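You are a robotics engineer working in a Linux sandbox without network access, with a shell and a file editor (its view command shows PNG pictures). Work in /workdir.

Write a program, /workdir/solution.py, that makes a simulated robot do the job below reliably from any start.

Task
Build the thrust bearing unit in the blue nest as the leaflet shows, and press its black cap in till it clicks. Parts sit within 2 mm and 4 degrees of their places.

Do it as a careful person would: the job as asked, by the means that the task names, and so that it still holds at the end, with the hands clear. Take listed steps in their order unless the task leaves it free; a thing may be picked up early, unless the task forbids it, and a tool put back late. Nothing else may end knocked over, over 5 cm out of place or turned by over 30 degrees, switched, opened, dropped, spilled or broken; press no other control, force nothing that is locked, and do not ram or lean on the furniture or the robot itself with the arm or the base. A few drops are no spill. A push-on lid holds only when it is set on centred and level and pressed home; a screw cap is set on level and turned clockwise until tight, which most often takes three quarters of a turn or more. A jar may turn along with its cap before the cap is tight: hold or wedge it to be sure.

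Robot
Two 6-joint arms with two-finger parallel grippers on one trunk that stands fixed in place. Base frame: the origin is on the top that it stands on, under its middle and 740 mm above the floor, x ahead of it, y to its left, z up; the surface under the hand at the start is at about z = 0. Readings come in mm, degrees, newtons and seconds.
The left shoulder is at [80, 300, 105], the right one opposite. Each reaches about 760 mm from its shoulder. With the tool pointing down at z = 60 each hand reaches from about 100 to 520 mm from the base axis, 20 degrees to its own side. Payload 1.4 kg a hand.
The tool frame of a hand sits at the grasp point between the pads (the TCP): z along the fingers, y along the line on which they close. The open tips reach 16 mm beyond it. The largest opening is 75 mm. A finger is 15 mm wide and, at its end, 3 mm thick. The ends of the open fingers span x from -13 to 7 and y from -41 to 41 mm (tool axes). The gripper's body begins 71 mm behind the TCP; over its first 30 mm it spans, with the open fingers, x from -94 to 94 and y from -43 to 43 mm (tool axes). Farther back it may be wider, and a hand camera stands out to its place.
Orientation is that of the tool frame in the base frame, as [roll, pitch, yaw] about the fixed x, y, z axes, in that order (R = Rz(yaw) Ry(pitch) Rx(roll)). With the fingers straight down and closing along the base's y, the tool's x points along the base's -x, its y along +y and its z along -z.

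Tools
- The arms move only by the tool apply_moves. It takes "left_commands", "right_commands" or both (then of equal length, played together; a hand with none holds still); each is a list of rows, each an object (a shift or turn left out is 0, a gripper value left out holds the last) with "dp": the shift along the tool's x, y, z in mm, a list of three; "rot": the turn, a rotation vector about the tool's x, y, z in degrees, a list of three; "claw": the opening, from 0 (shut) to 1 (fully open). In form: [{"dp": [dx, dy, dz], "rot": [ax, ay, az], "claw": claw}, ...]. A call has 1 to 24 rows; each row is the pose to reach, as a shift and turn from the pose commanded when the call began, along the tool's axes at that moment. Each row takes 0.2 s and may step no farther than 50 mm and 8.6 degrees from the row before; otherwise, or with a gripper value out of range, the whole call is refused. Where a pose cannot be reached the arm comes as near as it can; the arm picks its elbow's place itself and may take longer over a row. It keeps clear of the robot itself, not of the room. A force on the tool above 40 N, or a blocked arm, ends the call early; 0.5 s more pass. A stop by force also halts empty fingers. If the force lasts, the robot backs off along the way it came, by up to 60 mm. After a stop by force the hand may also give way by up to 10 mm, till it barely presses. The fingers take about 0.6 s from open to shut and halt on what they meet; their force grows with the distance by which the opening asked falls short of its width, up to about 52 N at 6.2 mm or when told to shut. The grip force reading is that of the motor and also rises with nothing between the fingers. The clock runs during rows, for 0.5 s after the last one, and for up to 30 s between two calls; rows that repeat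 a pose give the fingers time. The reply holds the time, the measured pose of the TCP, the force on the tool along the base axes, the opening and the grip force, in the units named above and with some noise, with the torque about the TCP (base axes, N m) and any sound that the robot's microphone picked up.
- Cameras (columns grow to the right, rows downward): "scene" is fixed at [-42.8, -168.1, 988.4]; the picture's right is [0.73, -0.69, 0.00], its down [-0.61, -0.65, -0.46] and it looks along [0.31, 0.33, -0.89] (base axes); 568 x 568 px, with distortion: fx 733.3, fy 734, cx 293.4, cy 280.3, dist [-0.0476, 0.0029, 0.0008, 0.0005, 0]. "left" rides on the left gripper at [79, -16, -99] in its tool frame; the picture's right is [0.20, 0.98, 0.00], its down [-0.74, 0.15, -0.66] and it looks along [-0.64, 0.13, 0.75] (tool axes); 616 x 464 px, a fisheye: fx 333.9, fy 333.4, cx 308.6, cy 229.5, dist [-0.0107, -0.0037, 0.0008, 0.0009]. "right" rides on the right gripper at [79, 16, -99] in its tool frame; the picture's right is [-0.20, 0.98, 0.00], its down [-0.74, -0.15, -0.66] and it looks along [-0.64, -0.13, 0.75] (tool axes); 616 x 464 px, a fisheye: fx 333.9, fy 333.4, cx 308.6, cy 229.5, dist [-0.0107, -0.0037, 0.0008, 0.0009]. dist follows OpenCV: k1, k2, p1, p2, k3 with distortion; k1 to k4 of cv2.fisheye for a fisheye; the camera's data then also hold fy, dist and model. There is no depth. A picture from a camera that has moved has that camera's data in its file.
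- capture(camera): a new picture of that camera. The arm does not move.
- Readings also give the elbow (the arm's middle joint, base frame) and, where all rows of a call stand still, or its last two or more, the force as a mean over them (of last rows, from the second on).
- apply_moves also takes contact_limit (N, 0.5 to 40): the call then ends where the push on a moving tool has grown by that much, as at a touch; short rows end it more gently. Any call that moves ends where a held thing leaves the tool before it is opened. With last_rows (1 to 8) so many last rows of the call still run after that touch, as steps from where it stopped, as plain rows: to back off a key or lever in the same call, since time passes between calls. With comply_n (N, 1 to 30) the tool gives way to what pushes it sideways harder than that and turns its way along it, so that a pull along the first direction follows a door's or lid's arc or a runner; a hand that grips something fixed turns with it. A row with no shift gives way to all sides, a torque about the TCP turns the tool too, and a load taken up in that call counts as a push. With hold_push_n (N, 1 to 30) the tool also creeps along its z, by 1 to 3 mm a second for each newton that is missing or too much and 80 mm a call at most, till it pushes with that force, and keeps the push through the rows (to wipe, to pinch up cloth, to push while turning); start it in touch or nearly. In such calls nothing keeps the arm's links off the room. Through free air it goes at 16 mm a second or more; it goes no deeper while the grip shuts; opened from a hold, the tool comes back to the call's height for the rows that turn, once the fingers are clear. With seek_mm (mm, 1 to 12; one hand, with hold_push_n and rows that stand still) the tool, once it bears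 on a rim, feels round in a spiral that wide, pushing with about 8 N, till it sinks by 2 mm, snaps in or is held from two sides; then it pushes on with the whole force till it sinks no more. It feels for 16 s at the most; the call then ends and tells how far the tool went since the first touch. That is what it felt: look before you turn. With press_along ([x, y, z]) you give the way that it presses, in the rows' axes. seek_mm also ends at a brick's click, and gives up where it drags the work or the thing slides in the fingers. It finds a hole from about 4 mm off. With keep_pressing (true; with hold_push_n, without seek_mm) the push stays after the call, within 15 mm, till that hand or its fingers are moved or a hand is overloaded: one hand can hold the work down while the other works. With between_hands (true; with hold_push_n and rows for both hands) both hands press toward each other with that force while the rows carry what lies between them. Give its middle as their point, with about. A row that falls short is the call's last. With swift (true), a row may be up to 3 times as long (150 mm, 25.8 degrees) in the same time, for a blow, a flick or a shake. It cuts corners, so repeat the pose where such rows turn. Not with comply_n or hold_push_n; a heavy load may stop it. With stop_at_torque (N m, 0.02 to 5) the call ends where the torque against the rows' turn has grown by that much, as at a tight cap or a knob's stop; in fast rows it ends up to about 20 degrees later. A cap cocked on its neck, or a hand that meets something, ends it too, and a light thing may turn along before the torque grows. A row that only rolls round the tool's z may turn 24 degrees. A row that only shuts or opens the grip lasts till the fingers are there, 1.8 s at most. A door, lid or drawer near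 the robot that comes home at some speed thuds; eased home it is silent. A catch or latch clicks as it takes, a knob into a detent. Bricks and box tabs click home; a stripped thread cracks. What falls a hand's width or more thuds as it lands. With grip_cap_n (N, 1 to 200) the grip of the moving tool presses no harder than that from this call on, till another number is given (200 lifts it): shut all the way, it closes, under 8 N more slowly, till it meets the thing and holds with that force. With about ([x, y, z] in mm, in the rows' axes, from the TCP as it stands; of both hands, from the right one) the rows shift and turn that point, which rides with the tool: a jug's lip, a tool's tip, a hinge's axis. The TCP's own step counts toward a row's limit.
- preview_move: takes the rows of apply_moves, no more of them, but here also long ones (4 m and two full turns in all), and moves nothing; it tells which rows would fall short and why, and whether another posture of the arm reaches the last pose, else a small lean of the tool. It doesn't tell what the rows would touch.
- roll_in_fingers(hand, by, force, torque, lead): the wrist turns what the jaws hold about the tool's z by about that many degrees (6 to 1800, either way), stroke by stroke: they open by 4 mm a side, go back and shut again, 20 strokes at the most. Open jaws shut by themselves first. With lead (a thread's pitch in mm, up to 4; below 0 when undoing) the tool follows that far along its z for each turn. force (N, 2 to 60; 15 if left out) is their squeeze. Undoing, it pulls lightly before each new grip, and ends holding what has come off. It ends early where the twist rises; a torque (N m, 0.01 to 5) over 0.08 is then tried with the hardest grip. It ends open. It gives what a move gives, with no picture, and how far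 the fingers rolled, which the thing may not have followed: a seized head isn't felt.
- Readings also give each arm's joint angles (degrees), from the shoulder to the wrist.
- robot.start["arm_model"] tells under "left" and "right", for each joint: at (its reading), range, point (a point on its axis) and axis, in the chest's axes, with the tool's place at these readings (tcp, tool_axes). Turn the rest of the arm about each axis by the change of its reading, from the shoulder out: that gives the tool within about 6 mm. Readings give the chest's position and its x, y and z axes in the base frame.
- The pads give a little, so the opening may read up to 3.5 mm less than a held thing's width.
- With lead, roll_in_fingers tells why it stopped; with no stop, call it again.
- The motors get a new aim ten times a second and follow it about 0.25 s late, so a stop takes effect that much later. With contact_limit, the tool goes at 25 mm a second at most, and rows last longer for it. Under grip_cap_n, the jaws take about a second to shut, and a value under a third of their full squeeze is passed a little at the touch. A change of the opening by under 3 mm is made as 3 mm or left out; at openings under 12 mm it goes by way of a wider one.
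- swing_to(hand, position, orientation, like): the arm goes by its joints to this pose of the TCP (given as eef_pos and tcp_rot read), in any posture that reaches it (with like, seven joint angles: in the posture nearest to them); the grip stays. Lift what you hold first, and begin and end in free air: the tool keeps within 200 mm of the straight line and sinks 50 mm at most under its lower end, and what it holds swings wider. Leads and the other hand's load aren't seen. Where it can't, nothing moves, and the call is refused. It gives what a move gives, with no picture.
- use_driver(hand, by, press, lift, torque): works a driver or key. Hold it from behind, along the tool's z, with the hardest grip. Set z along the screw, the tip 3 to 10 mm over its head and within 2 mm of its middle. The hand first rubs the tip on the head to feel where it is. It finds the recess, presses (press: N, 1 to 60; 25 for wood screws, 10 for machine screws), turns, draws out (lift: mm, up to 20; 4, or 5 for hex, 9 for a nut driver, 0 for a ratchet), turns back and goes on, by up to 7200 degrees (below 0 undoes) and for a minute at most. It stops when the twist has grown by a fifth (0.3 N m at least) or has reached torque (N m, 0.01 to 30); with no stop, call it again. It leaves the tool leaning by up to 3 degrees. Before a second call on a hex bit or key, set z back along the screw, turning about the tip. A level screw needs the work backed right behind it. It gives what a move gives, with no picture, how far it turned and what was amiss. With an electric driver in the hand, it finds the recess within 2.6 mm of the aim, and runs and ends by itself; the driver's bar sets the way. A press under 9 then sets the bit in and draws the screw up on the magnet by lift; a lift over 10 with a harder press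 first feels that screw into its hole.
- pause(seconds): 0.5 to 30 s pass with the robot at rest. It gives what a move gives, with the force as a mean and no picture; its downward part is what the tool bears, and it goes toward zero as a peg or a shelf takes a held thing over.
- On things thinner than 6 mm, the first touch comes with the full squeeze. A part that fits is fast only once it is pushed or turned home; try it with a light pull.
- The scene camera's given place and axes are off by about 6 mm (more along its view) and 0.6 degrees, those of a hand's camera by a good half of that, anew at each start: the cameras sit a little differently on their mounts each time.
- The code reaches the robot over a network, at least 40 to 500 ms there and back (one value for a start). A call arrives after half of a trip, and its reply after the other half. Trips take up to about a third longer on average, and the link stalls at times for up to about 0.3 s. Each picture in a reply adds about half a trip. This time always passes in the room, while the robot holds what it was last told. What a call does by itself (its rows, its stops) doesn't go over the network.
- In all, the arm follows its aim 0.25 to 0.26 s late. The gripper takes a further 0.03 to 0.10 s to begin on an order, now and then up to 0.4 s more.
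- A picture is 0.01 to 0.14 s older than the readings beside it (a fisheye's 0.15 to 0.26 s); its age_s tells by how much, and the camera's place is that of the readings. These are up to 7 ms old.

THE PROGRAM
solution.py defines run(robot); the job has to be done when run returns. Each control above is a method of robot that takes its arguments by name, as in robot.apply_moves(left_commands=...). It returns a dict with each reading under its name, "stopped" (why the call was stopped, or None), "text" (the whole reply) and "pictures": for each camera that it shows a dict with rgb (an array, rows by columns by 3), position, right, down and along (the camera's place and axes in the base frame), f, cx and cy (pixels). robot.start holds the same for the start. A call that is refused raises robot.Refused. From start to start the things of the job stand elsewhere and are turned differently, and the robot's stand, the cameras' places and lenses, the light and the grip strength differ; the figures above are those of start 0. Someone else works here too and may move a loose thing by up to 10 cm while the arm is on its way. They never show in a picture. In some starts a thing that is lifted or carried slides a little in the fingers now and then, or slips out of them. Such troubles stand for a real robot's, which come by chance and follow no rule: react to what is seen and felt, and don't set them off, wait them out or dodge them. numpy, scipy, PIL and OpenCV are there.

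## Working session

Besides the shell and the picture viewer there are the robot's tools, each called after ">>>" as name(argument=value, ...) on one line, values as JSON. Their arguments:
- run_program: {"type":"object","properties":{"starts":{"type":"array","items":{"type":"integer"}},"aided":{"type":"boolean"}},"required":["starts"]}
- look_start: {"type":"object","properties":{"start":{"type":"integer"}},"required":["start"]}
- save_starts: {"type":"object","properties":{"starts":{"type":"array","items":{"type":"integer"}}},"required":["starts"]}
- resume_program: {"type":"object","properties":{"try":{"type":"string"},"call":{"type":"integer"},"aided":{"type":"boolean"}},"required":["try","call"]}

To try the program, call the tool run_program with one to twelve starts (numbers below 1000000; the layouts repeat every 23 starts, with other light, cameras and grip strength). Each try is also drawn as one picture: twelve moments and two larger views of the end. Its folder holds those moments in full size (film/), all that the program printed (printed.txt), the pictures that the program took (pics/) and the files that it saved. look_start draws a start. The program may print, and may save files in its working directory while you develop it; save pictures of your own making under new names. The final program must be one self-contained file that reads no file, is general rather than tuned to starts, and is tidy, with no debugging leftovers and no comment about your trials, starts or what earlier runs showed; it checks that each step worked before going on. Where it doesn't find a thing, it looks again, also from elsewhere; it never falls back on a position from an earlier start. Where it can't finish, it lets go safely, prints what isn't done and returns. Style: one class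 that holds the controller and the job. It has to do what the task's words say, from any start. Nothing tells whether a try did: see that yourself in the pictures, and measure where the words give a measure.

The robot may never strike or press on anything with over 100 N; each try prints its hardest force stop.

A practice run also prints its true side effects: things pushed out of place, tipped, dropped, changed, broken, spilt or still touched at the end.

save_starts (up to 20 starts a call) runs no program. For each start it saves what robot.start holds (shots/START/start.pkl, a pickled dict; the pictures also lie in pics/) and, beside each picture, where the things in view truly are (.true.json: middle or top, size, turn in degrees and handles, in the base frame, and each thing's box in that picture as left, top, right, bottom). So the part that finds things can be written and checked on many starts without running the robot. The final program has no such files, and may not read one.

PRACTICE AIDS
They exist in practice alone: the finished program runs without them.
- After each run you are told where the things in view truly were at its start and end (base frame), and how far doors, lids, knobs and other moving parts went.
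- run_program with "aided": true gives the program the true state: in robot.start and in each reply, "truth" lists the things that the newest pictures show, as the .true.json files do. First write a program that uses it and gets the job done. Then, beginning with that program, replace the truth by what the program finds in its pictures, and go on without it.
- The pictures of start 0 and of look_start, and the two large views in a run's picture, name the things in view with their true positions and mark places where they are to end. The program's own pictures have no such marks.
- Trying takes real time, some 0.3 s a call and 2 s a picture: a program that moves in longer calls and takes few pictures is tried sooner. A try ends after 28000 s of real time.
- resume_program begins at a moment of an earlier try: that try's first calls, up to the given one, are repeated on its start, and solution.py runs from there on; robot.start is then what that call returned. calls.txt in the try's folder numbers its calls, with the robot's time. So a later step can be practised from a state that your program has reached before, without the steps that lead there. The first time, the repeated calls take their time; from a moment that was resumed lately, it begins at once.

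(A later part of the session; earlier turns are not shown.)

View /workdir/dev/m0.png

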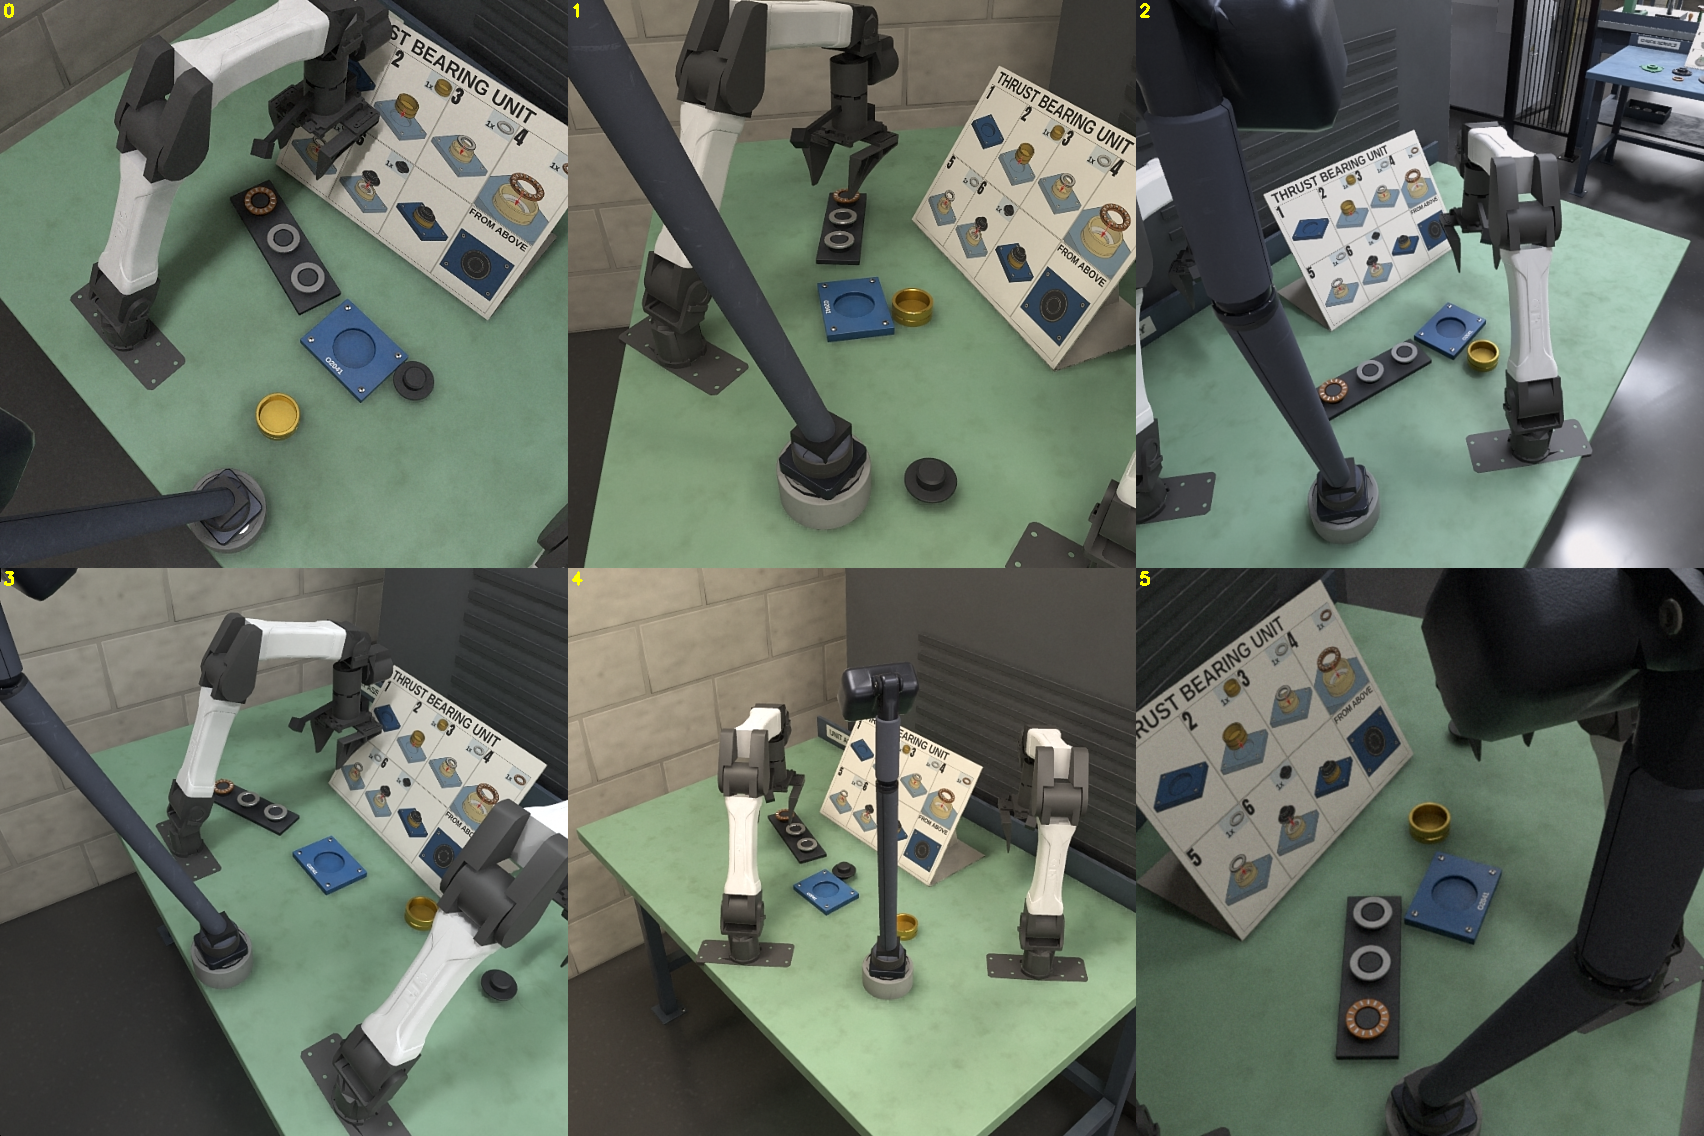

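View /workdir/dev/m1.png

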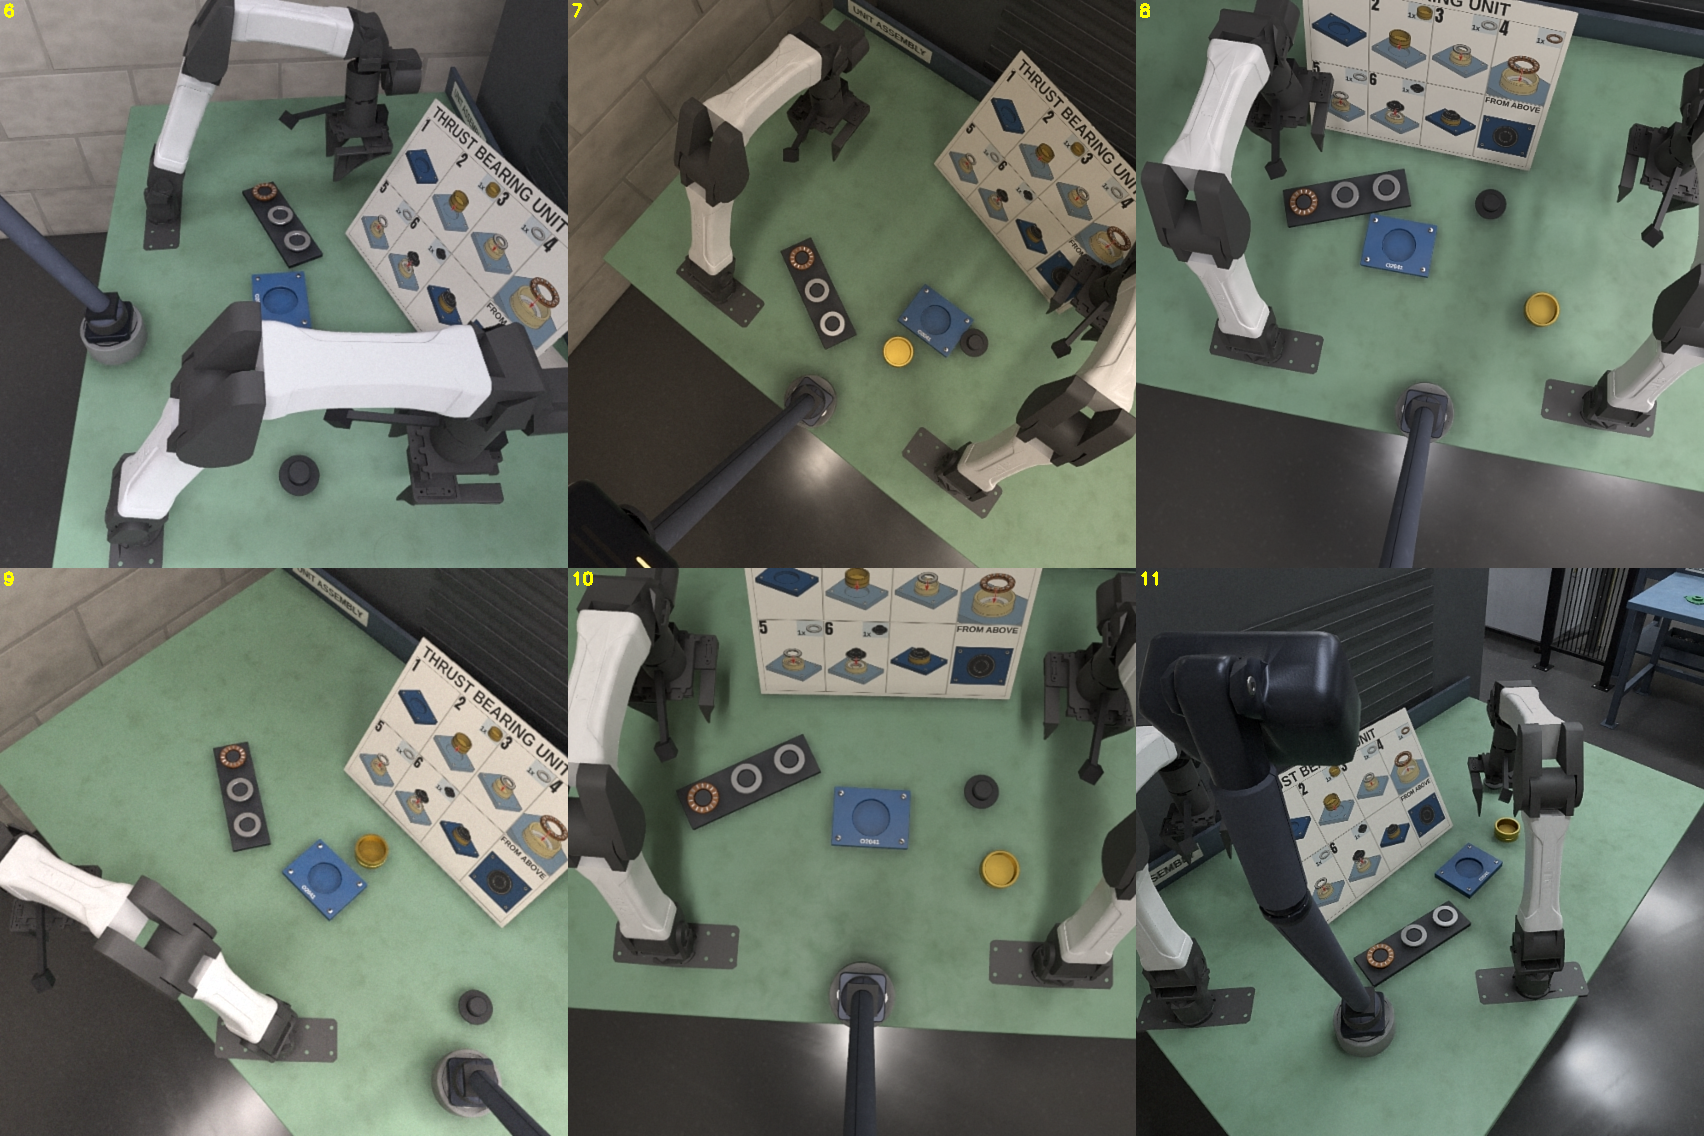

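View /workdir/dev/m2.png

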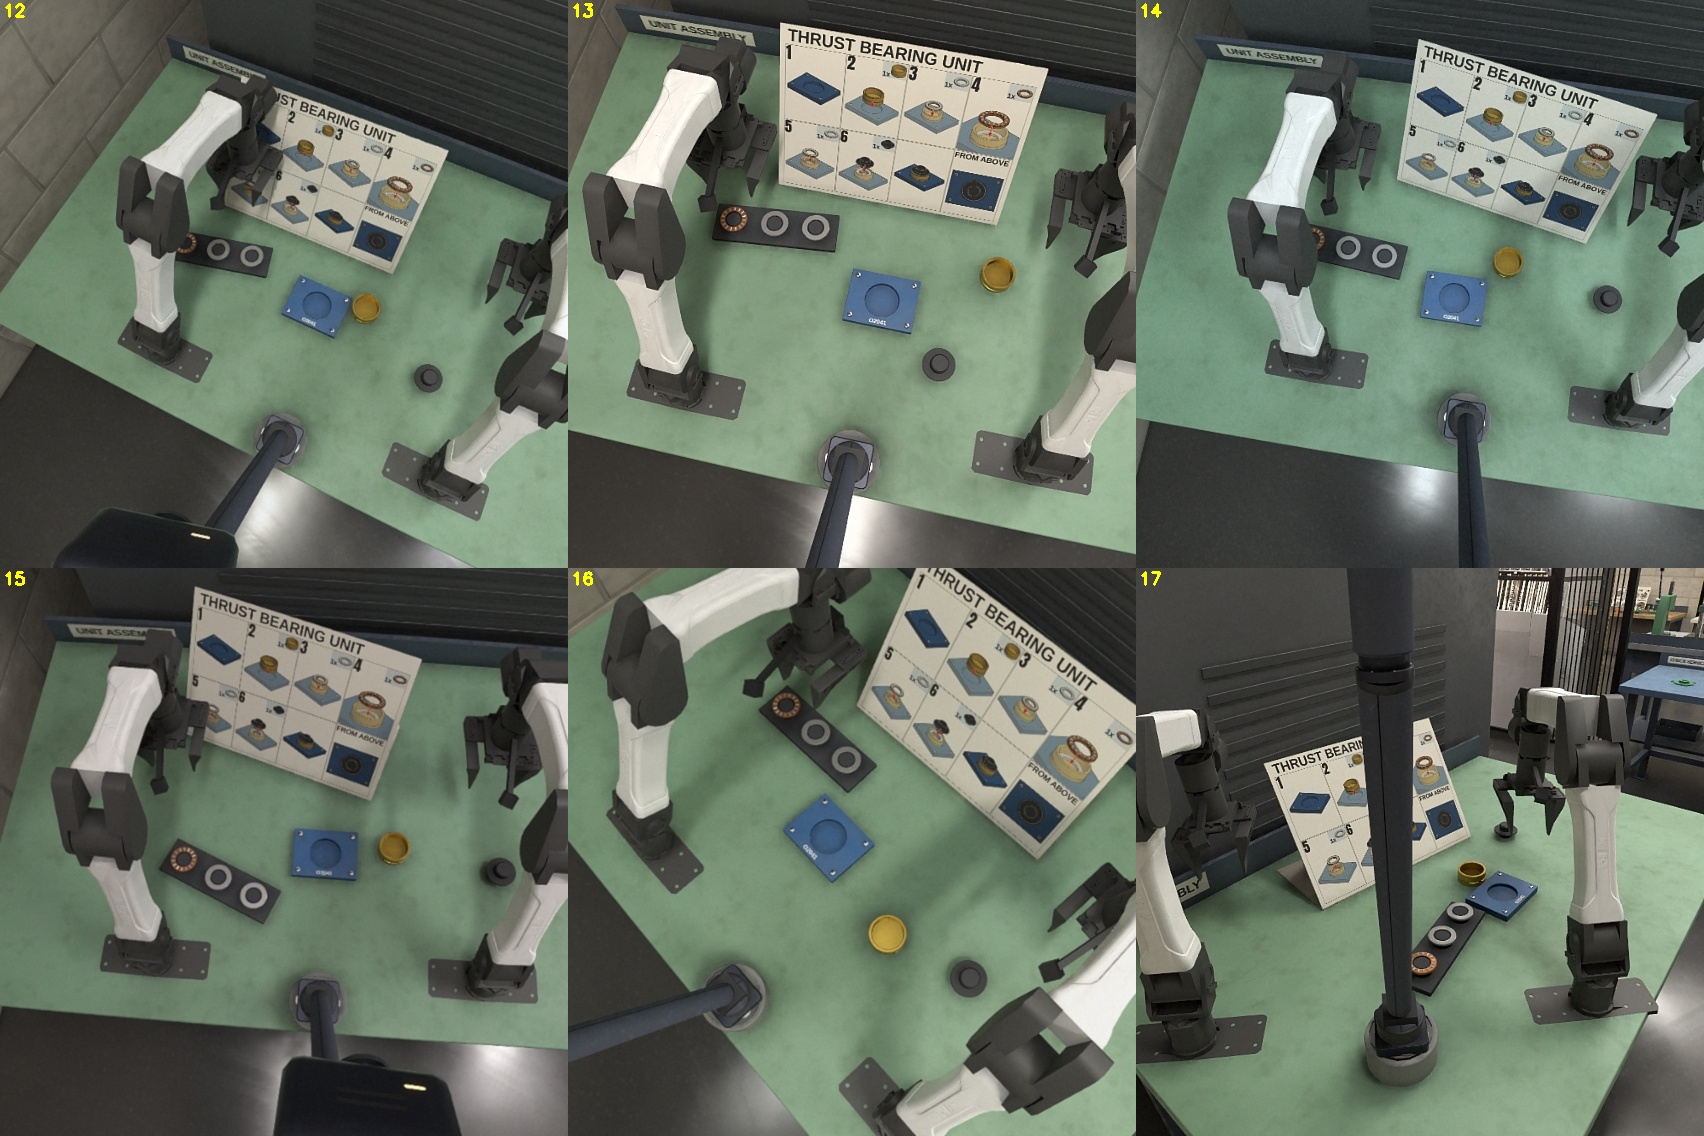

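View /workdir/dev/m3.png

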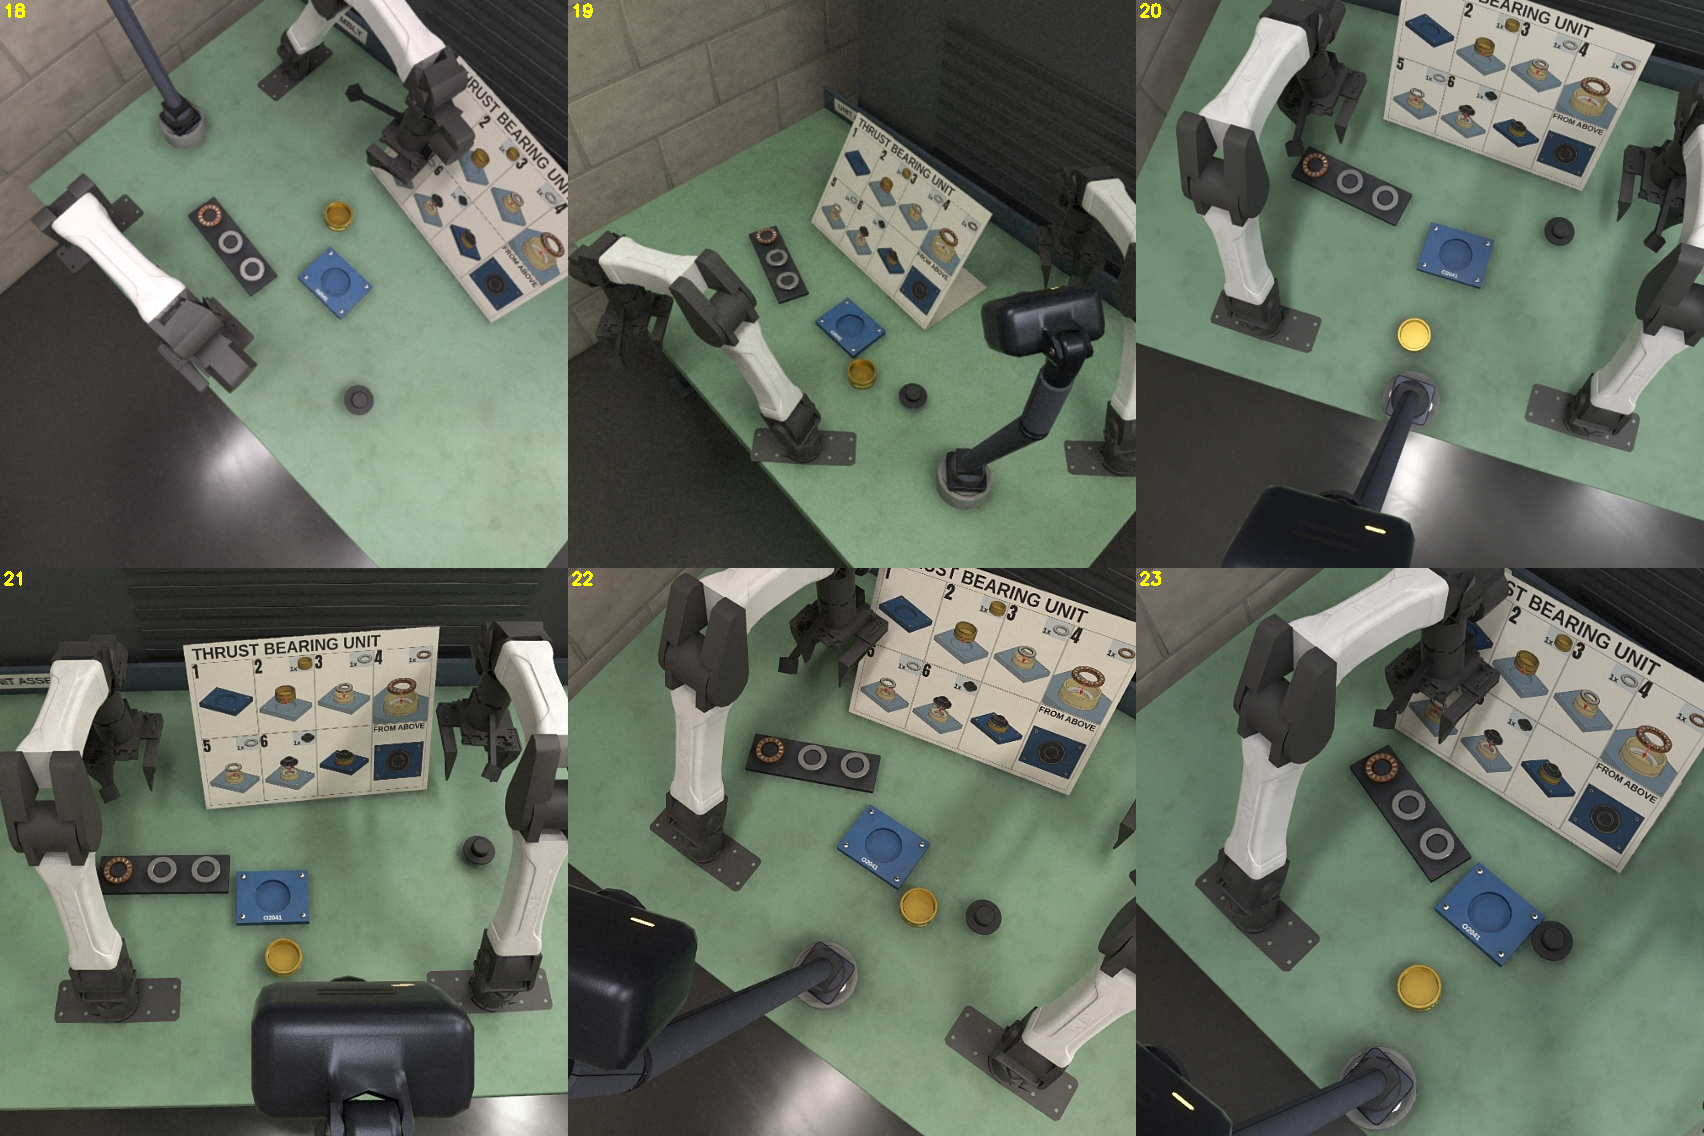

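```bash
cd /workdir; python3 -c "
import json,pickle
for i in range(40):
    d=pickle.load(open(f'shots/{i}/start.pkl','rb'))
    T={}
    for c in ['scene','left','right']:
        for t in json.load(open(f'shots/{i}/pics/000_{c}.true.json'))['things']:
            T[(t['name'],tuple(t['centre']))]=t
    s=' '.join(f\"{k[0].split()[-1][:4]}({k[1][0]:.0f},{k[1][1]:.0f}\"+(f\";{t['yaw']:.0f}\" if k[0] in('leaflet','peg board') else '')+')' for k,t in sorted(T.items()))
    p=d['pictures']['scene']
    print(i,s)
    print('     L',[round(x) for x in d['left_eef_pos']+d['left_tcp_rot']],'R',[round(x) for x in d['right_eef_pos']+d['right_tcp_rot']],'cam',p['position'].round(),p['f'],p['rgb'].shape[:2],d['pictures']['left']['f'],d['pictures']['left']['rgb'].shape[:2],d['chest position'][2], set(tuple(t['size']) for t in T.values())-{(60,60,27),(50,50,4),(49,49,6),(57,57,33),(230,72,26),(420,193,265)})
"
```

```text
0 wash(304,173) wash(323,246) cap(305,-42) leaf(532,167;-84) boar(323,246;-104) cup(132,50) cage(342,320)
     L [400, 292, 117, -179, 1, -180] R [400, -293, 123, 179, 0, 180] cam [ -43. -168.  988.] 733.3 (568, 568) 333.9 (464, 616) 104.9 set()
1 wash(384,269) wash(448,310) cap(66,-94) leaf(508,-8;-122) boar(448,310;-148) cup(312,81) cage(512,350)
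     L [399, 292, 117, -179, 0, -180] R [308, -293, 124, 179, 0, -179] cam [-328. -286.  602.] 629.2 (568, 568) 333.9 (464, 616) 104.8 set()
2 wash(242,-56) wash(277,-123) cap(526,-468) leaf(586,-88;-51) boar(242,-56;-63) cup(253,-271) cage(207,12)
     L [390, 219, 111, -179, 0, 180] R [400, -292, 123, 179, -1, 179] cam [-362.  -64.  712.] 490.4 (568, 568) 333.9 (464, 616) 104.8 set()
3 wash(230,348) wash(259,277) cap(357,-276) leaf(516,112;-92) boar(230,348;-67) cup(351,-96) cage(201,418)
     L [400, 292, 115, -179, 0, -180] R [398, -293, 122, 179, -1, 180] cam [-170. -502.  752.] 538.8 (568, 568) 333.9 (464, 616) 104.9 set()
4 wash(429,221) wash(495,259) cap(339,120) leaf(525,-3;-136) boar(495,259;-150) cup(151,-27) cage(560,298)
     L [400, 293, 117, -179, 0, -179] R [308, -293, 125, 179, 0, 180] cam [-1040.   -34.  1062.] 733.3 (568, 568) 333.9 (464, 616) 105.0 set()
5 wash(207,-11) wash(276,-42) cap(572,-323) leaf(517,4;-55) boar(207,-11;-24) cup(399,-179) cage(137,20)
     L [303, 293, 149, -179, -1, -180] R [400, -293, 122, 179, 0, 179] cam [-266.  128.  782.] 733.3 (568, 568) 333.9 (464, 616) 104.8 set()
6 wash(295,250) wash(322,179) cap(283,-259) leaf(582,45;-70) boar(295,250;-69) cup(353,-63) cage(268,321)
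     L [400, 292, 116, -179, 0, -180] R [400, -293, 123, 179, 0, 180] cam [ 248. -520.  772.] 537.5 (568, 568) 333.9 (464, 616) 105.1 set()
7 wash(144,61) wash(179,129) cap(288,-188) leaf(597,-121;-106) boar(179,129;-117) cup(181,-77) cage(213,196)
     L [400, 292, 116, -179, 0, -180] R [400, -293, 123, 179, 0, 180] cam [ 84. -73. 983.] 480.6 (568, 568) 333.9 (464, 616) 105.1 set()
8 wash(351,213) wash(378,142) cap(384,-50) leaf(567,96;-92) boar(351,213;-69) cup(211,-171) cage(324,284)
     L [399, 292, 115, -179, 0, -180] R [400, -292, 122, 179, 0, -180] cam [ 79.   2. 989.] 556.0 (568, 568) 333.9 (464, 616) 105.0 set()
9 wash(435,372) wash(509,391) cap(119,-26) leaf(479,-19;-138) boar(509,391;-165) cup(394,142) cage(582,410)
     L [189, 630, 110, -180, 0, -179] R [389, -219, 124, 180, 0, -179] cam [ -46.  257. 1012.] 593.0 (568, 568) 333.9 (464, 616) 105.0 set()
10 wash(331,205) wash(366,138) cap(332,-177) leaf(588,-10;-88) boar(331,205;-62) cup(206,-210) cage(295,272)
     L [399, 293, 115, -179, 0, -179] R [400, -292, 122, 179, 0, 180] cam [ 90.  11. 976.] 600.8 (568, 568) 333.9 (464, 616) 104.8 set()
11 wash(165,-93) wash(205,-158) cap(634,-337) leaf(413,10;-47) boar(165,-93;-58) cup(451,-334) cage(125,-29)
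     L [308, 293, 135, -179, 0, -180] R [401, -293, 122, 179, 0, 180] cam [-358.  -68.  786.] 476.5 (568, 568) 333.9 (464, 616) 105.1 set()
12 wash(300,298) wash(318,225) cap(235,-217) leaf(513,141;-89) boar(300,298;-76) cup(317,-47) cage(282,372)
     L [399, 292, 116, -179, 0, -180] R [400, -292, 122, 179, 0, 180] cam [-24. -40. 977.] 480.6 (568, 568) 333.9 (464, 616) 105.2 set()
13 wash(379,220) wash(387,144) cap(187,-117) leaf(564,28;-90) boar(379,220;-85) cup(368,-195) cage(372,296)
     L [400, 292, 113, -179, 0, -180] R [399, -292, 122, 179, -1, 180] cam [ 13. -16. 966.] 562.1 (568, 568) 333.9 (464, 616) 105.1 set()
14 wash(291,201) wash(298,277) cap(273,-255) leaf(522,-18;-101) boar(298,277;-95) cup(319,-48) cage(304,353)
     L [401, 293, 118, -179, 0, -180] R [400, -292, 124, 179, 0, 180] cam [  31.   66. 1000.] 496.1 (568, 568) 333.9 (464, 616) 105.2 set()
15 wash(183,129) wash(213,199) cap(267,-339) leaf(558,84;-108) boar(213,199;-113) cup(300,-132) cage(244,269)
     L [395, 293, 124, -179, -1, -179] R [399, -292, 123, 179, 0, 180] cam [ -72.   40. 1000.] 539.1 (568, 568) 333.9 (464, 616) 105.1 set()
16 wash(390,255) wash(393,179) cap(283,-222) leaf(594,50;-87) boar(390,255;-88) cup(239,-87) cage(387,331)
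     L [398, 292, 116, -179, 0, -179] R [400, -292, 122, 179, 0, 179] cam [ 101. -182.  981.] 616.0 (568, 568) 333.9 (464, 616) 105.0 set()
17 wash(213,-86) wash(276,-129) cap(584,-296) leaf(541,17;-54) boar(213,-86;-34) cup(411,-177) cage(150,-44)
     L [308, 293, 135, -179, 0, -180] R [400, -293, 122, 179, 0, 180] cam [-439.    9.  599.] 491.8 (568, 568) 333.9 (464, 616) 104.9 set()
18 wash(287,-116) wash(362,-125) cap(697,-159) leaf(597,281;-11) boar(287,-116;-7) cup(403,89) cage(211,-107)
     L [389, 219, 120, -179, 0, 180] R [400, -292, 122, 179, 0, 180] cam [ 636. -267.  989.] 486.0 (568, 568) 333.9 (464, 616) 105.1 set()
19 wash(449,375) wash(518,408) cap(171,92) leaf(562,130;-139) boar(518,408;-154) cup(219,196) cage(586,441)
     L [188, 630, 109, -180, 0, -179] R [389, -220, 123, 179, -1, -180] cam [-475.  177. 1163.] 654.4 (568, 568) 333.9 (464, 616) 105.2 set()
20 wash(344,159) wash(357,234) cap(380,-175) leaf(591,2;-95) boar(357,234;-100) cup(112,29) cage(369,309)
     L [400, 292, 115, -179, 0, -180] R [400, -293, 122, 179, 0, 180] cam [ -12.  -32. 1013.] 555.7 (568, 568) 333.9 (464, 616) 104.9 set()
21 wash(278,165) wash(279,241) cap(308,-321) leaf(525,-30;-85) boar(279,241;-91) cup(120,33) cage(280,317)
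     L [400, 292, 114, -179, 0, -180] R [401, -293, 123, 179, 0, 179] cam [-172.   34.  970.] 593.8 (568, 568) 333.9 (464, 616) 105.0 set()
22 wash(288,241) wash(319,172) cap(220,-149) leaf(547,66;-78) boar(288,241;-66) cup(174,-56) cage(257,311)
     L [399, 292, 116, -179, 0, -179] R [399, -292, 123, 179, 0, 179] cam [ -75. -116.  941.] 596.1 (568, 568) 333.9 (464, 616) 104.9 set()
23 wash(304,173) wash(323,246) cap(305,-42) leaf(532,167;-85) boar(323,246;-104) cup(132,50) cage(342,320)
     L [400, 292, 117, -179, 1, -180] R [400, -293, 123, 179, 0, 180] cam [ -39. -115. 1000.] 733.3 (568, 568) 333.9 (464, 616) 105.0 set()
24 wash(384,269) wash(448,310) cap(66,-94) leaf(508,-8;-122) boar(448,310;-148) cup(312,81) cage(512,350)
     L [399, 292, 117, -179, 0, -180] R [308, -294, 124, 179, 0, -179] cam [-253. -282.  699.] 624.9 (568, 568) 333.9 (464, 616) 105.3 set()
25 wash(242,-56) wash(277,-123) cap(526,-468) leaf(586,-88;-51) boar(242,-56;-63) cup(253,-271) cage(207,12)
     L [390, 219, 111, -179, 0, 180] R [400, -292, 123, 179, 0, 179] cam [-336. -146.  766.] 525.2 (568, 568) 333.9 (464, 616) 105.0 set()
26 wash(230,348) wash(259,277) cap(357,-276) leaf(516,112;-92) boar(230,348;-67) cup(351,-96) cage(201,418)
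     L [400, 292, 115, -179, 0, -180] R [399, -293, 122, 179, -1, 180] cam [-166. -518.  740.] 494.8 (568, 568) 333.9 (464, 616) 105.1 set()
27 wash(429,221) wash(495,259) cap(339,120) leaf(525,-3;-136) boar(495,259;-150) cup(151,-27) cage(560,298)
     L [400, 292, 117, -179, 0, -179] R [308, -293, 124, 179, 0, 180] cam [-1443.  -435.  1227.] 733.3 (568, 568) 333.9 (464, 616) 105.1 set()
28 wash(207,-11) wash(276,-42) cap(572,-323) leaf(517,4;-55) boar(207,-11;-24) cup(399,-179) cage(137,20)
     L [303, 294, 149, -179, -1, -180] R [400, -293, 123, 179, 0, 179] cam [-370.  331.  453.] 689.4 (568, 568) 333.9 (464, 616) 105.1 set()
29 wash(295,250) wash(322,179) cap(283,-259) leaf(582,45;-70) boar(295,250;-69) cup(353,-63) cage(268,321)
     L [400, 292, 116, -179, 0, -180] R [400, -293, 123, 179, 0, 180] cam [ 88. -65. 957.] 534.8 (568, 568) 333.9 (464, 616) 104.9 set()
30 wash(144,61) wash(179,129) cap(288,-188) leaf(597,-121;-106) boar(179,129;-117) cup(181,-77) cage(213,196)
     L [400, 292, 116, -179, 0, -180] R [401, -293, 122, 179, 0, 180] cam [114. 126. 981.] 500.3 (568, 568) 333.9 (464, 616) 104.8 set()
31 wash(351,213) wash(378,142) cap(384,-50) leaf(567,96;-92) boar(351,213;-69) cup(211,-171) cage(324,284)
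     L [399, 292, 115, -179, 0, -180] R [400, -292, 122, 179, 0, -180] cam [  2. -86. 966.] 535.6 (568, 568) 333.9 (464, 616) 105.1 set()
32 wash(435,372) wash(509,391) cap(119,-26) leaf(479,-19;-138) boar(509,391;-165) cup(394,142) cage(582,410)
     L [188, 630, 111, -180, 0, -179] R [388, -218, 125, 179, 0, -179] cam [-415.  239.  718.] 475.5 (568, 568) 333.9 (464, 616) 105.2 set()
33 wash(331,205) wash(366,138) cap(332,-177) leaf(588,-10;-88) boar(331,205;-62) cup(206,-210) cage(295,272)
     L [399, 293, 115, -179, 0, -179] R [400, -292, 122, 179, 0, 180] cam [-109. -118. 1281.] 733.3 (568, 568) 333.9 (464, 616) 105.2 set()
34 wash(165,-93) wash(205,-158) cap(634,-337) leaf(413,10;-47) boar(165,-93;-58) cup(451,-334) cage(125,-29)
     L [308, 293, 135, -179, 0, -180] R [401, -292, 122, 179, 0, 180] cam [-380.  -52.  757.] 475.8 (568, 568) 333.9 (464, 616) 105.1 set()
35 wash(300,298) wash(318,225) cap(235,-217) leaf(513,141;-89) boar(300,298;-76) cup(317,-47) cage(282,372)
     L [400, 292, 116, -179, 0, -180] R [400, -292, 123, 179, 0, 180] cam [ -5. -92. 976.] 482.3 (568, 568) 333.9 (464, 616) 105.1 set()
36 wash(379,220) wash(387,144) cap(187,-117) leaf(564,28;-90) boar(379,220;-85) cup(368,-195) cage(372,296)
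     L [400, 292, 112, -179, 0, -180] R [399, -292, 122, 179, -1, 180] cam [ 76. -13. 982.] 556.4 (568, 568) 333.9 (464, 616) 105.0 set()
37 wash(291,201) wash(298,277) cap(273,-255) leaf(522,-18;-101) boar(298,277;-95) cup(319,-48) cage(304,353)
     L [400, 293, 118, -179, 0, -180] R [400, -292, 124, 179, 0, 180] cam [-36. -91. 968.] 548.5 (568, 568) 333.9 (464, 616) 105.1 set()
38 wash(183,129) wash(213,199) cap(267,-339) leaf(558,84;-108) boar(213,199;-113) cup(300,-132) cage(244,269)
     L [395, 293, 124, -179, 0, -179] R [399, -292, 122, 179, 0, 180] cam [1.000e+00 1.070e+02 1.016e+03] 566.1 (568, 568) 333.9 (464, 616) 105.0 set()
39 wash(390,255) wash(393,179) cap(283,-222) leaf(594,50;-87) boar(390,255;-88) cup(239,-87) cage(387,331)
     L [398, 292, 116, -179, 0, -179] R [400, -292, 122, 179, 0, 179] cam [ 39. -43. 992.] 631.9 (568, 568) 333.9 (464, 616) 104.9 set()
```

```bash
cd /workdir/dev; python3 -c "
import cv2,numpy as np
a=cv2.imread('../shots/5/pics/000_scene.png')[0:380,0:290]
a=cv2.resize(a,None,fx=3.5,fy=3.5,interpolation=cv2.INTER_CUBIC)
cv2.imwrite('v.png',a)
"
cat > kin.py <<'E'
import numpy as np,pickle
from scipy.spatial.transform import Rotation as Rot
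class Model:
    def __init__(s,m,chest):
        keep=[0,1,3,4,5,6]
        s.q0=np.array(m['at'])[keep]; s.rng=np.array(m['range'])[keep]
        s.pt=np.array(m['point'])[keep]+chest; s.ax=np.array(m['axis'])[keep]
        s.ax/=np.linalg.norm(s.ax,axis=1)[:,None]
        s.tcp=np.array(m['tcp'])+chest; s.R=np.array(m['tool_axes']).T
    def fk(s,q,full=False):
        R=np.eye(3);t=np.zeros(3);P=[];A=[]
        for i in range(6):
            P.append(R@s.pt[i]+t);A.append(R@s.ax[i])
            r=Rot.from_rotvec(s.ax[i]*np.radians(q[i]-s.q0[i])).as_matrix()
            t=R@(s.pt[i]-r@s.pt[i])+t;R=R@r
        p=R@s.tcp+t
        if full: return p,R@s.R,np.array(P),np.array(A)
        return p,R@s.R
    def ik(s,p,R,q=None):
        q=s.q0.copy() if q is None else q.copy()
        for it in range(60):
            pp,RR,P,A=s.fk(q,True)
            e=np.r_[p-pp,200*Rot.from_matrix(R@RR.T).as_rotvec()]
            if np.linalg.norm(e)<0.05: break
            J=np.vstack([np.cross(A,pp-P).T,200*A.T])
            dq=np.degrees(np.linalg.solve(J.T@J+25*np.eye(6),J.T@e))
            q=q+dq*min(1,20/abs(dq).max())
        return q,np.linalg.norm(e),np.minimum(q-s.rng[:,0],s.rng[:,1]-q).min()
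def load(i,h):
    d=pickle.load(open(f'/workdir/shots/{i}/start.pkl','rb'))
    return Model(d['arm_model'][h],np.array(d['chest position']))
if __name__=='__main__':
    m=load(0,'left')
    print(m.R, Rot.from_euler('xyz',[-178.7,0.6,-179.8],degrees=True).as_matrix())
    R=np.diag([-1,1,-1.])
    for z in [15,40,80,120,160,200,240]:
        print(z,end=': ')
        for r in range(60,600,40):
            q,e,mar=m.ik(np.array([60+r,300,z]),R)
            print(f'{r}:{mar:.0f}' if e<1 else f'{r}:X',end=' ')
        print()
    for tilt in [15,30,45,60]:
        print('tilt',tilt,end=': ')
        for r in range(400,760,30):
            q,e,mar=m.ik(np.array([60+r,300,25]),Rot.from_euler('y',-tilt,degrees=True).as_matrix()@R)
            print(f'{r}:{mar:.0f}' if e<1 else f'{r}:X',end=' ')
        print()
E
python3 kin.py
```

```text
[[-0.9999 -0.0037  0.0105]
 [-0.0039  0.9997 -0.023 ]
 [-0.0105 -0.023  -0.9997]] [[-0.99993908 -0.00325218  0.01054822]
 [-0.00349046  0.99973735 -0.02265065]
 [-0.01047178 -0.02268609 -0.99968779]]
15: 60:20 100:26 140:32 180:38 220:38 260:37 300:34 340:31 380:26 420:18 460:6 500:X 540:X 580:X 
40: 60:18 100:25 140:30 180:32 220:32 260:31 300:29 340:26 380:21 420:13 460:-4 500:X 540:X 580:X 
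80: 60:9 100:15 140:20 180:22 220:23 260:22 300:20 340:17 380:12 420:3 460:X 500:X 540:X 580:X 
120: 60:1 100:6 140:10 180:13 220:14 260:13 300:11 340:8 380:2 420:-11 460:X 500:X 540:X 580:X 
160: 60:-7 100:-2 140:1 180:4 220:5 260:4 300:2 340:-2 380:-10 420:X 460:X 500:X 540:X 580:X 
200: 60:-15 100:-10 140:-7 180:-5 220:-5 260:-6 300:-8 340:-14 380:X 420:X 460:X 500:X 540:X 580:X 
240: 60:-23 100:-19 140:-16 180:-15 220:-15 260:-16 300:-21 340:X 380:X 420:X 460:X 500:X 540:X 580:X 
tilt 15: 400:43 430:40 460:35 490:29 520:19 550:X 580:X 610:X 640:X 670:X 700:X 730:X 
tilt 30: 400:62 430:64 460:61 490:58 520:53 550:48 580:39 610:X 640:X 670:X 700:X 730:X 
tilt 45: 400:44 430:51 460:59 490:67 520:76 550:78 580:73 610:62 640:44 670:X 700:X 730:X 
tilt 60: 400:29 430:36 460:43 490:51 520:59 550:67 580:73 610:75 640:69 670:60 700:41 730:X 
```

View /workdir/dev/v.png

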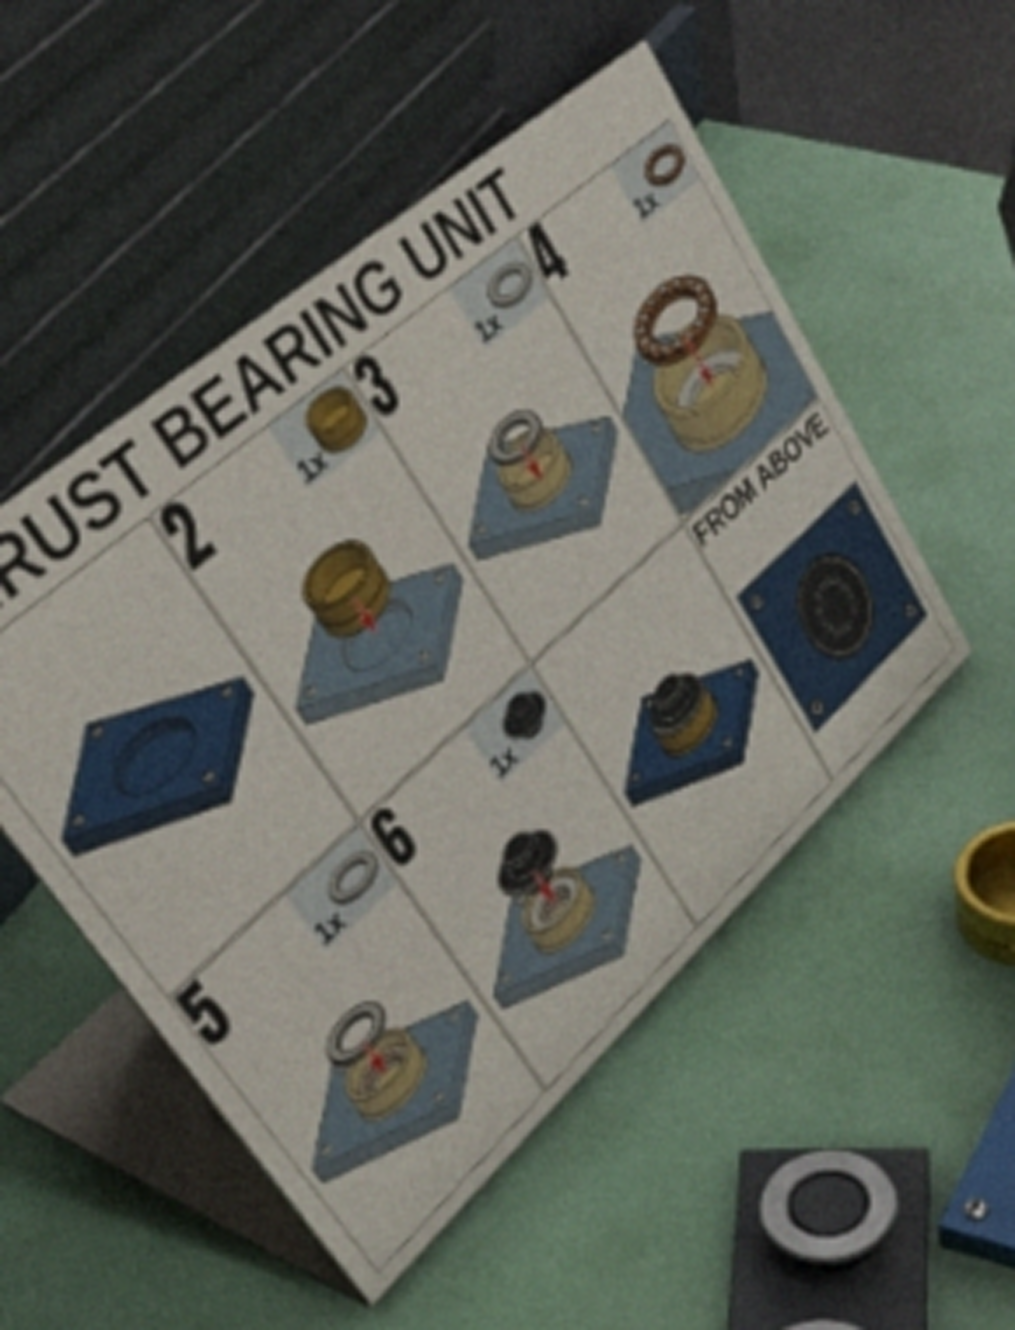

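```bash
cd /workdir; cat > solution.py <<'E'
import numpy as np, os, sys, pickle, time
from scipy.spatial.transform import Rotation as Rot
DOWN=np.diag([-1,1,-1.])
def ori(yaw,tilt=0,roll=0):
    return Rot.from_euler('ZYX',[yaw,-tilt,roll],degrees=True).as_matrix()@DOWN
class X:
    def __init__(s,robot):
        s.r=robot; s.last=robot.start; s.log=[]
    def pose(s,h):
        return np.array(s.last[h+'_eef_pos']),Rot.from_euler('xyz',s.last[h+'_tcp_rot'],degrees=True).as_matrix()
    def go(s,h,p,R,claw=None,**kw):
        p0,R0=s.pose(h)
        dp=R0.T@(np.array(p)-p0); rv=np.degrees(Rot.from_matrix(R0.T@R).as_rotvec())
        n=int(max(np.linalg.norm(dp)/30,np.linalg.norm(rv)/7,1))+1
        rows=[dict(dp=list(dp*k/n),rot=list(rv*k/n)) for k in range(1,n+1)]
        if claw is not None: rows[0]['claw']=claw
        s.last=s.r.apply_moves(**{h+'_commands':rows},**kw)
        p1,R1=s.pose(h)
        print(s.last['time_s'],'go',np.round(p,1),'err',(p1-p).round(1),np.degrees(Rot.from_matrix(R1@R.T).as_rotvec()).round(1),s.last[h+'_ft_force'],s.last['stopped'],list(s.last['pictures']))
    def cap(s,h):
        r=s.r.capture(camera=h); s.log.append((h,r,s.last)); return r
def run(robot):
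    print(os.getcwd(),os.listdir('.'),os.path.exists('/workdir/dev'),[a for a in dir(robot) if a[0]!='_'])
    print(robot.start.get('truth'))
    x=X(robot)
    x.go('right',[300,-200,130],ori(30))
    print(x.last['text']); print({k:v for k,v in x.last.items() if k not in('text','pictures')})
    r=x.cap('right')
    print({k:v for k,v in r.items() if k not in('pictures',)})
    for p,R in [([206,-210,70],ori(30)),([206,-210,50],ori(30,30)),([206,-210,100],ori(30)),([332,-177,70],ori(30)),([332,-177,55],ori(30,30)),([332,-177,100],ori(30,0)),([290,10,70],ori(50)),([290,10,45],ori(50,25))]:
        x.go('right',p,R);x.go('right',p,R);x.cap('right')
    x.go('right',[290,10,70],ori(50),claw=0);x.cap('right')
    x.go('right',[290,-200,120],ori(20),claw=0.5);x.cap('right')
    print(robot.preview_move(right_commands=[dict(dp=[0,0,-200])]))
    for p,R in [([331,205,70],ori(-20)),([331,205,50],ori(-20,30)),([295,272,70],ori(-20)),([295,272,50],ori(-20,30))]:
        x.go('left',p,R);x.go('left',p,R);x.cap('left')
    x.cap('scene')
    pickle.dump(x.log,open('log.pkl','wb'))
E
```

```text
(no output)
```

>>> run_program(starts=[10], aided=true)

```text
start 10: the program ran to its end; ended at 58 s after 44 calls; force stops 0; side effects: none; picture: runs/003_start10/film.png
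truly, at the start (base frame, mm): plated bearing cup middle [206.0, -210.0, 14.0], turned 174.0 degrees; bearing washer middle [366.0, 138.0, 24.0], turned -62.0 degrees; roller cage middle [295.0, 272.0, 25.0], turned -62.0 degrees; bearing washer middle [331.0, 205.0, 24.0], turned -62.0 degrees; dust cap middle [332.0, -177.0, 17.0], turned 162.0 degrees; peg board middle [331.0, 205.0, 13.0], turned -62.0 degrees; leaflet middle [588.0, -10.0, 133.0], turned -88.0 degrees
truly, at the end (base frame, mm): plated bearing cup middle [206.0, -210.0, 14.0], turned 174.0 degrees; bearing washer middle [366.0, 138.0, 24.0], turned -62.0 degrees; roller cage middle [295.0, 272.0, 25.0], turned -62.0 degrees; bearing washer middle [331.0, 205.0, 24.0], turned -62.0 degrees; dust cap middle [332.0, -177.0, 17.0], turned 162.0 degrees; peg board middle [331.0, 205.0, 13.0], turned -62.0 degrees; leaflet middle [588.0, -10.0, 133.0], turned -88.0 degrees
] [-1.9, -2.6, -0.9] None []
29.6 go [290  10  70] err [ 0.1 -1.4 -0.8] [-0.4  0.5 -0.3] [-1.6, -1.8, -0.7] None []
32.1 go [290  10  45] err [ -9.6 -11.8 -11.2] [-4.8  3.9 -0.1] [2.4, 1.7, 0.7] None []
33.5 go [290  10  45] err [5.4 7.4 3.5] [ 2.  -1.5 -0.2] [2.0, 2.3, 0.3] None []
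36.1 go [290  10  70] err [8.9 9.8 7.7] [ 3.8 -5.4  0.4] [-2.0, -2.6, -2.0] None []
39.4 go [ 290 -200  120] err [ 4.1 -2.   6.1] [-3.1  1.5 -0.7] [2.0, 1.5, 0.2] None []
{'stopped': None, 'text': 'right hand would fall short: row 1 (row 1: joint 4 at its end (1 is at the shoulder); short by 166.0 mm and 0.0 degrees; no clear posture reaches the last pose from here)', 'right hand would fall short': 'row 1 (row 1: joint 4 at its end (1 is at the shoulder); short by 166.0 mm and 0.0 degrees; no clear posture reaches the last pose from here)', 'truth': [{'name': 'plated bearing cup', 'centre': [206.0, -210.0, 14.0], 'size': [60.0, 60.0, 27.0], 'yaw': 174.0, 'tilt': 0, 'foot_top_z': [0.0, 27.0]}, {'name': 'bearing washer', 'centre': [366.0, 138.0, 24.0], 'size': [50.0, 50.0, 4.0], 'yaw': -62.0, 'tilt': 0, 'foot_top_z': [22.0, 27.0]}, {'name': 'roller cage', 'centre': [295.0, 272.0, 25.0], 'size': [49.0, 49.0, 6.0], 'yaw': -62.0, 'tilt': 0, 'foot_top_z': [22.0, 28.0]}, {'name': 'bearing washer', 'centre': [331.0, 205.0, 24.0], 'size': [50.0, 50.0, 4.0], 'yaw': -62.0, 'tilt': 0, 'foot_top_z': [22.0, 27.0]}, {'name': 'dust cap', 'centre': [332.0, -177.0, 17.0], 'size': [57.0, 57.0, 33.0], 'yaw': 162.0, 'tilt': 0, 'foot_top_z': [0.0, 33.0]}, {'name': 'peg board', 'centre': [331.0, 205.0, 13.0], 'size': [230.0, 72.0, 26.0], 'yaw': -62.0, 'tilt': 0, 'foot_top_z': [0.0, 26.0]}, {'name': 'leaflet', 'centre': [588.0, -10.0, 133.0], 'size': [420.0, 193.0, 265.0], 'yaw': -88.0, 'tilt': 0, 'foot_top_z': [0.0, 265.0]}], 'pictures': {}}
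42.6 go [331 205  70] err [-3.7 -0.6 -3.2] [0.  2.8 1.2] [3.4, -1.6, 1.2] None []
44.0 go [331 205  70] err [1.4 0.4 0.6] [-0.2 -0.8  0.4] [3.3, -0.4, 0.8] None []
46.7 go [331 205  50] err [-4.7  4.1 -0.6] [ 1.1  1.3 -0.8] [1.5, -0.8, 0.1] None []
48.1 go [331 205  50] err [ 7.2 -1.1  2.2] [-0.  -2.  -0.8] [2.1, -0.5, 0.4] None []
50.8 go [295 272  70] err [ 3.9 -6.3 -2.9] [-1.6 -3.2  0.8] [-1.5, -0.3, -1.4] None []
52.2 go [295 272  70] err [-5.4 -1.5  0.7] [-0.4  0.9 -0.3] [-2.0, -0.4, -1.5] None []
54.9 go [295 272  50] err [-6.1  7.   1. ] [1.9 3.7 0.5] [1.4, -1.2, 0.8] None []
56.3 go [295 272  50] err [4.5 0.9 0.8] [ 0.  -1.  -0.5] [2.7, 0.4, 0.7] None []
```

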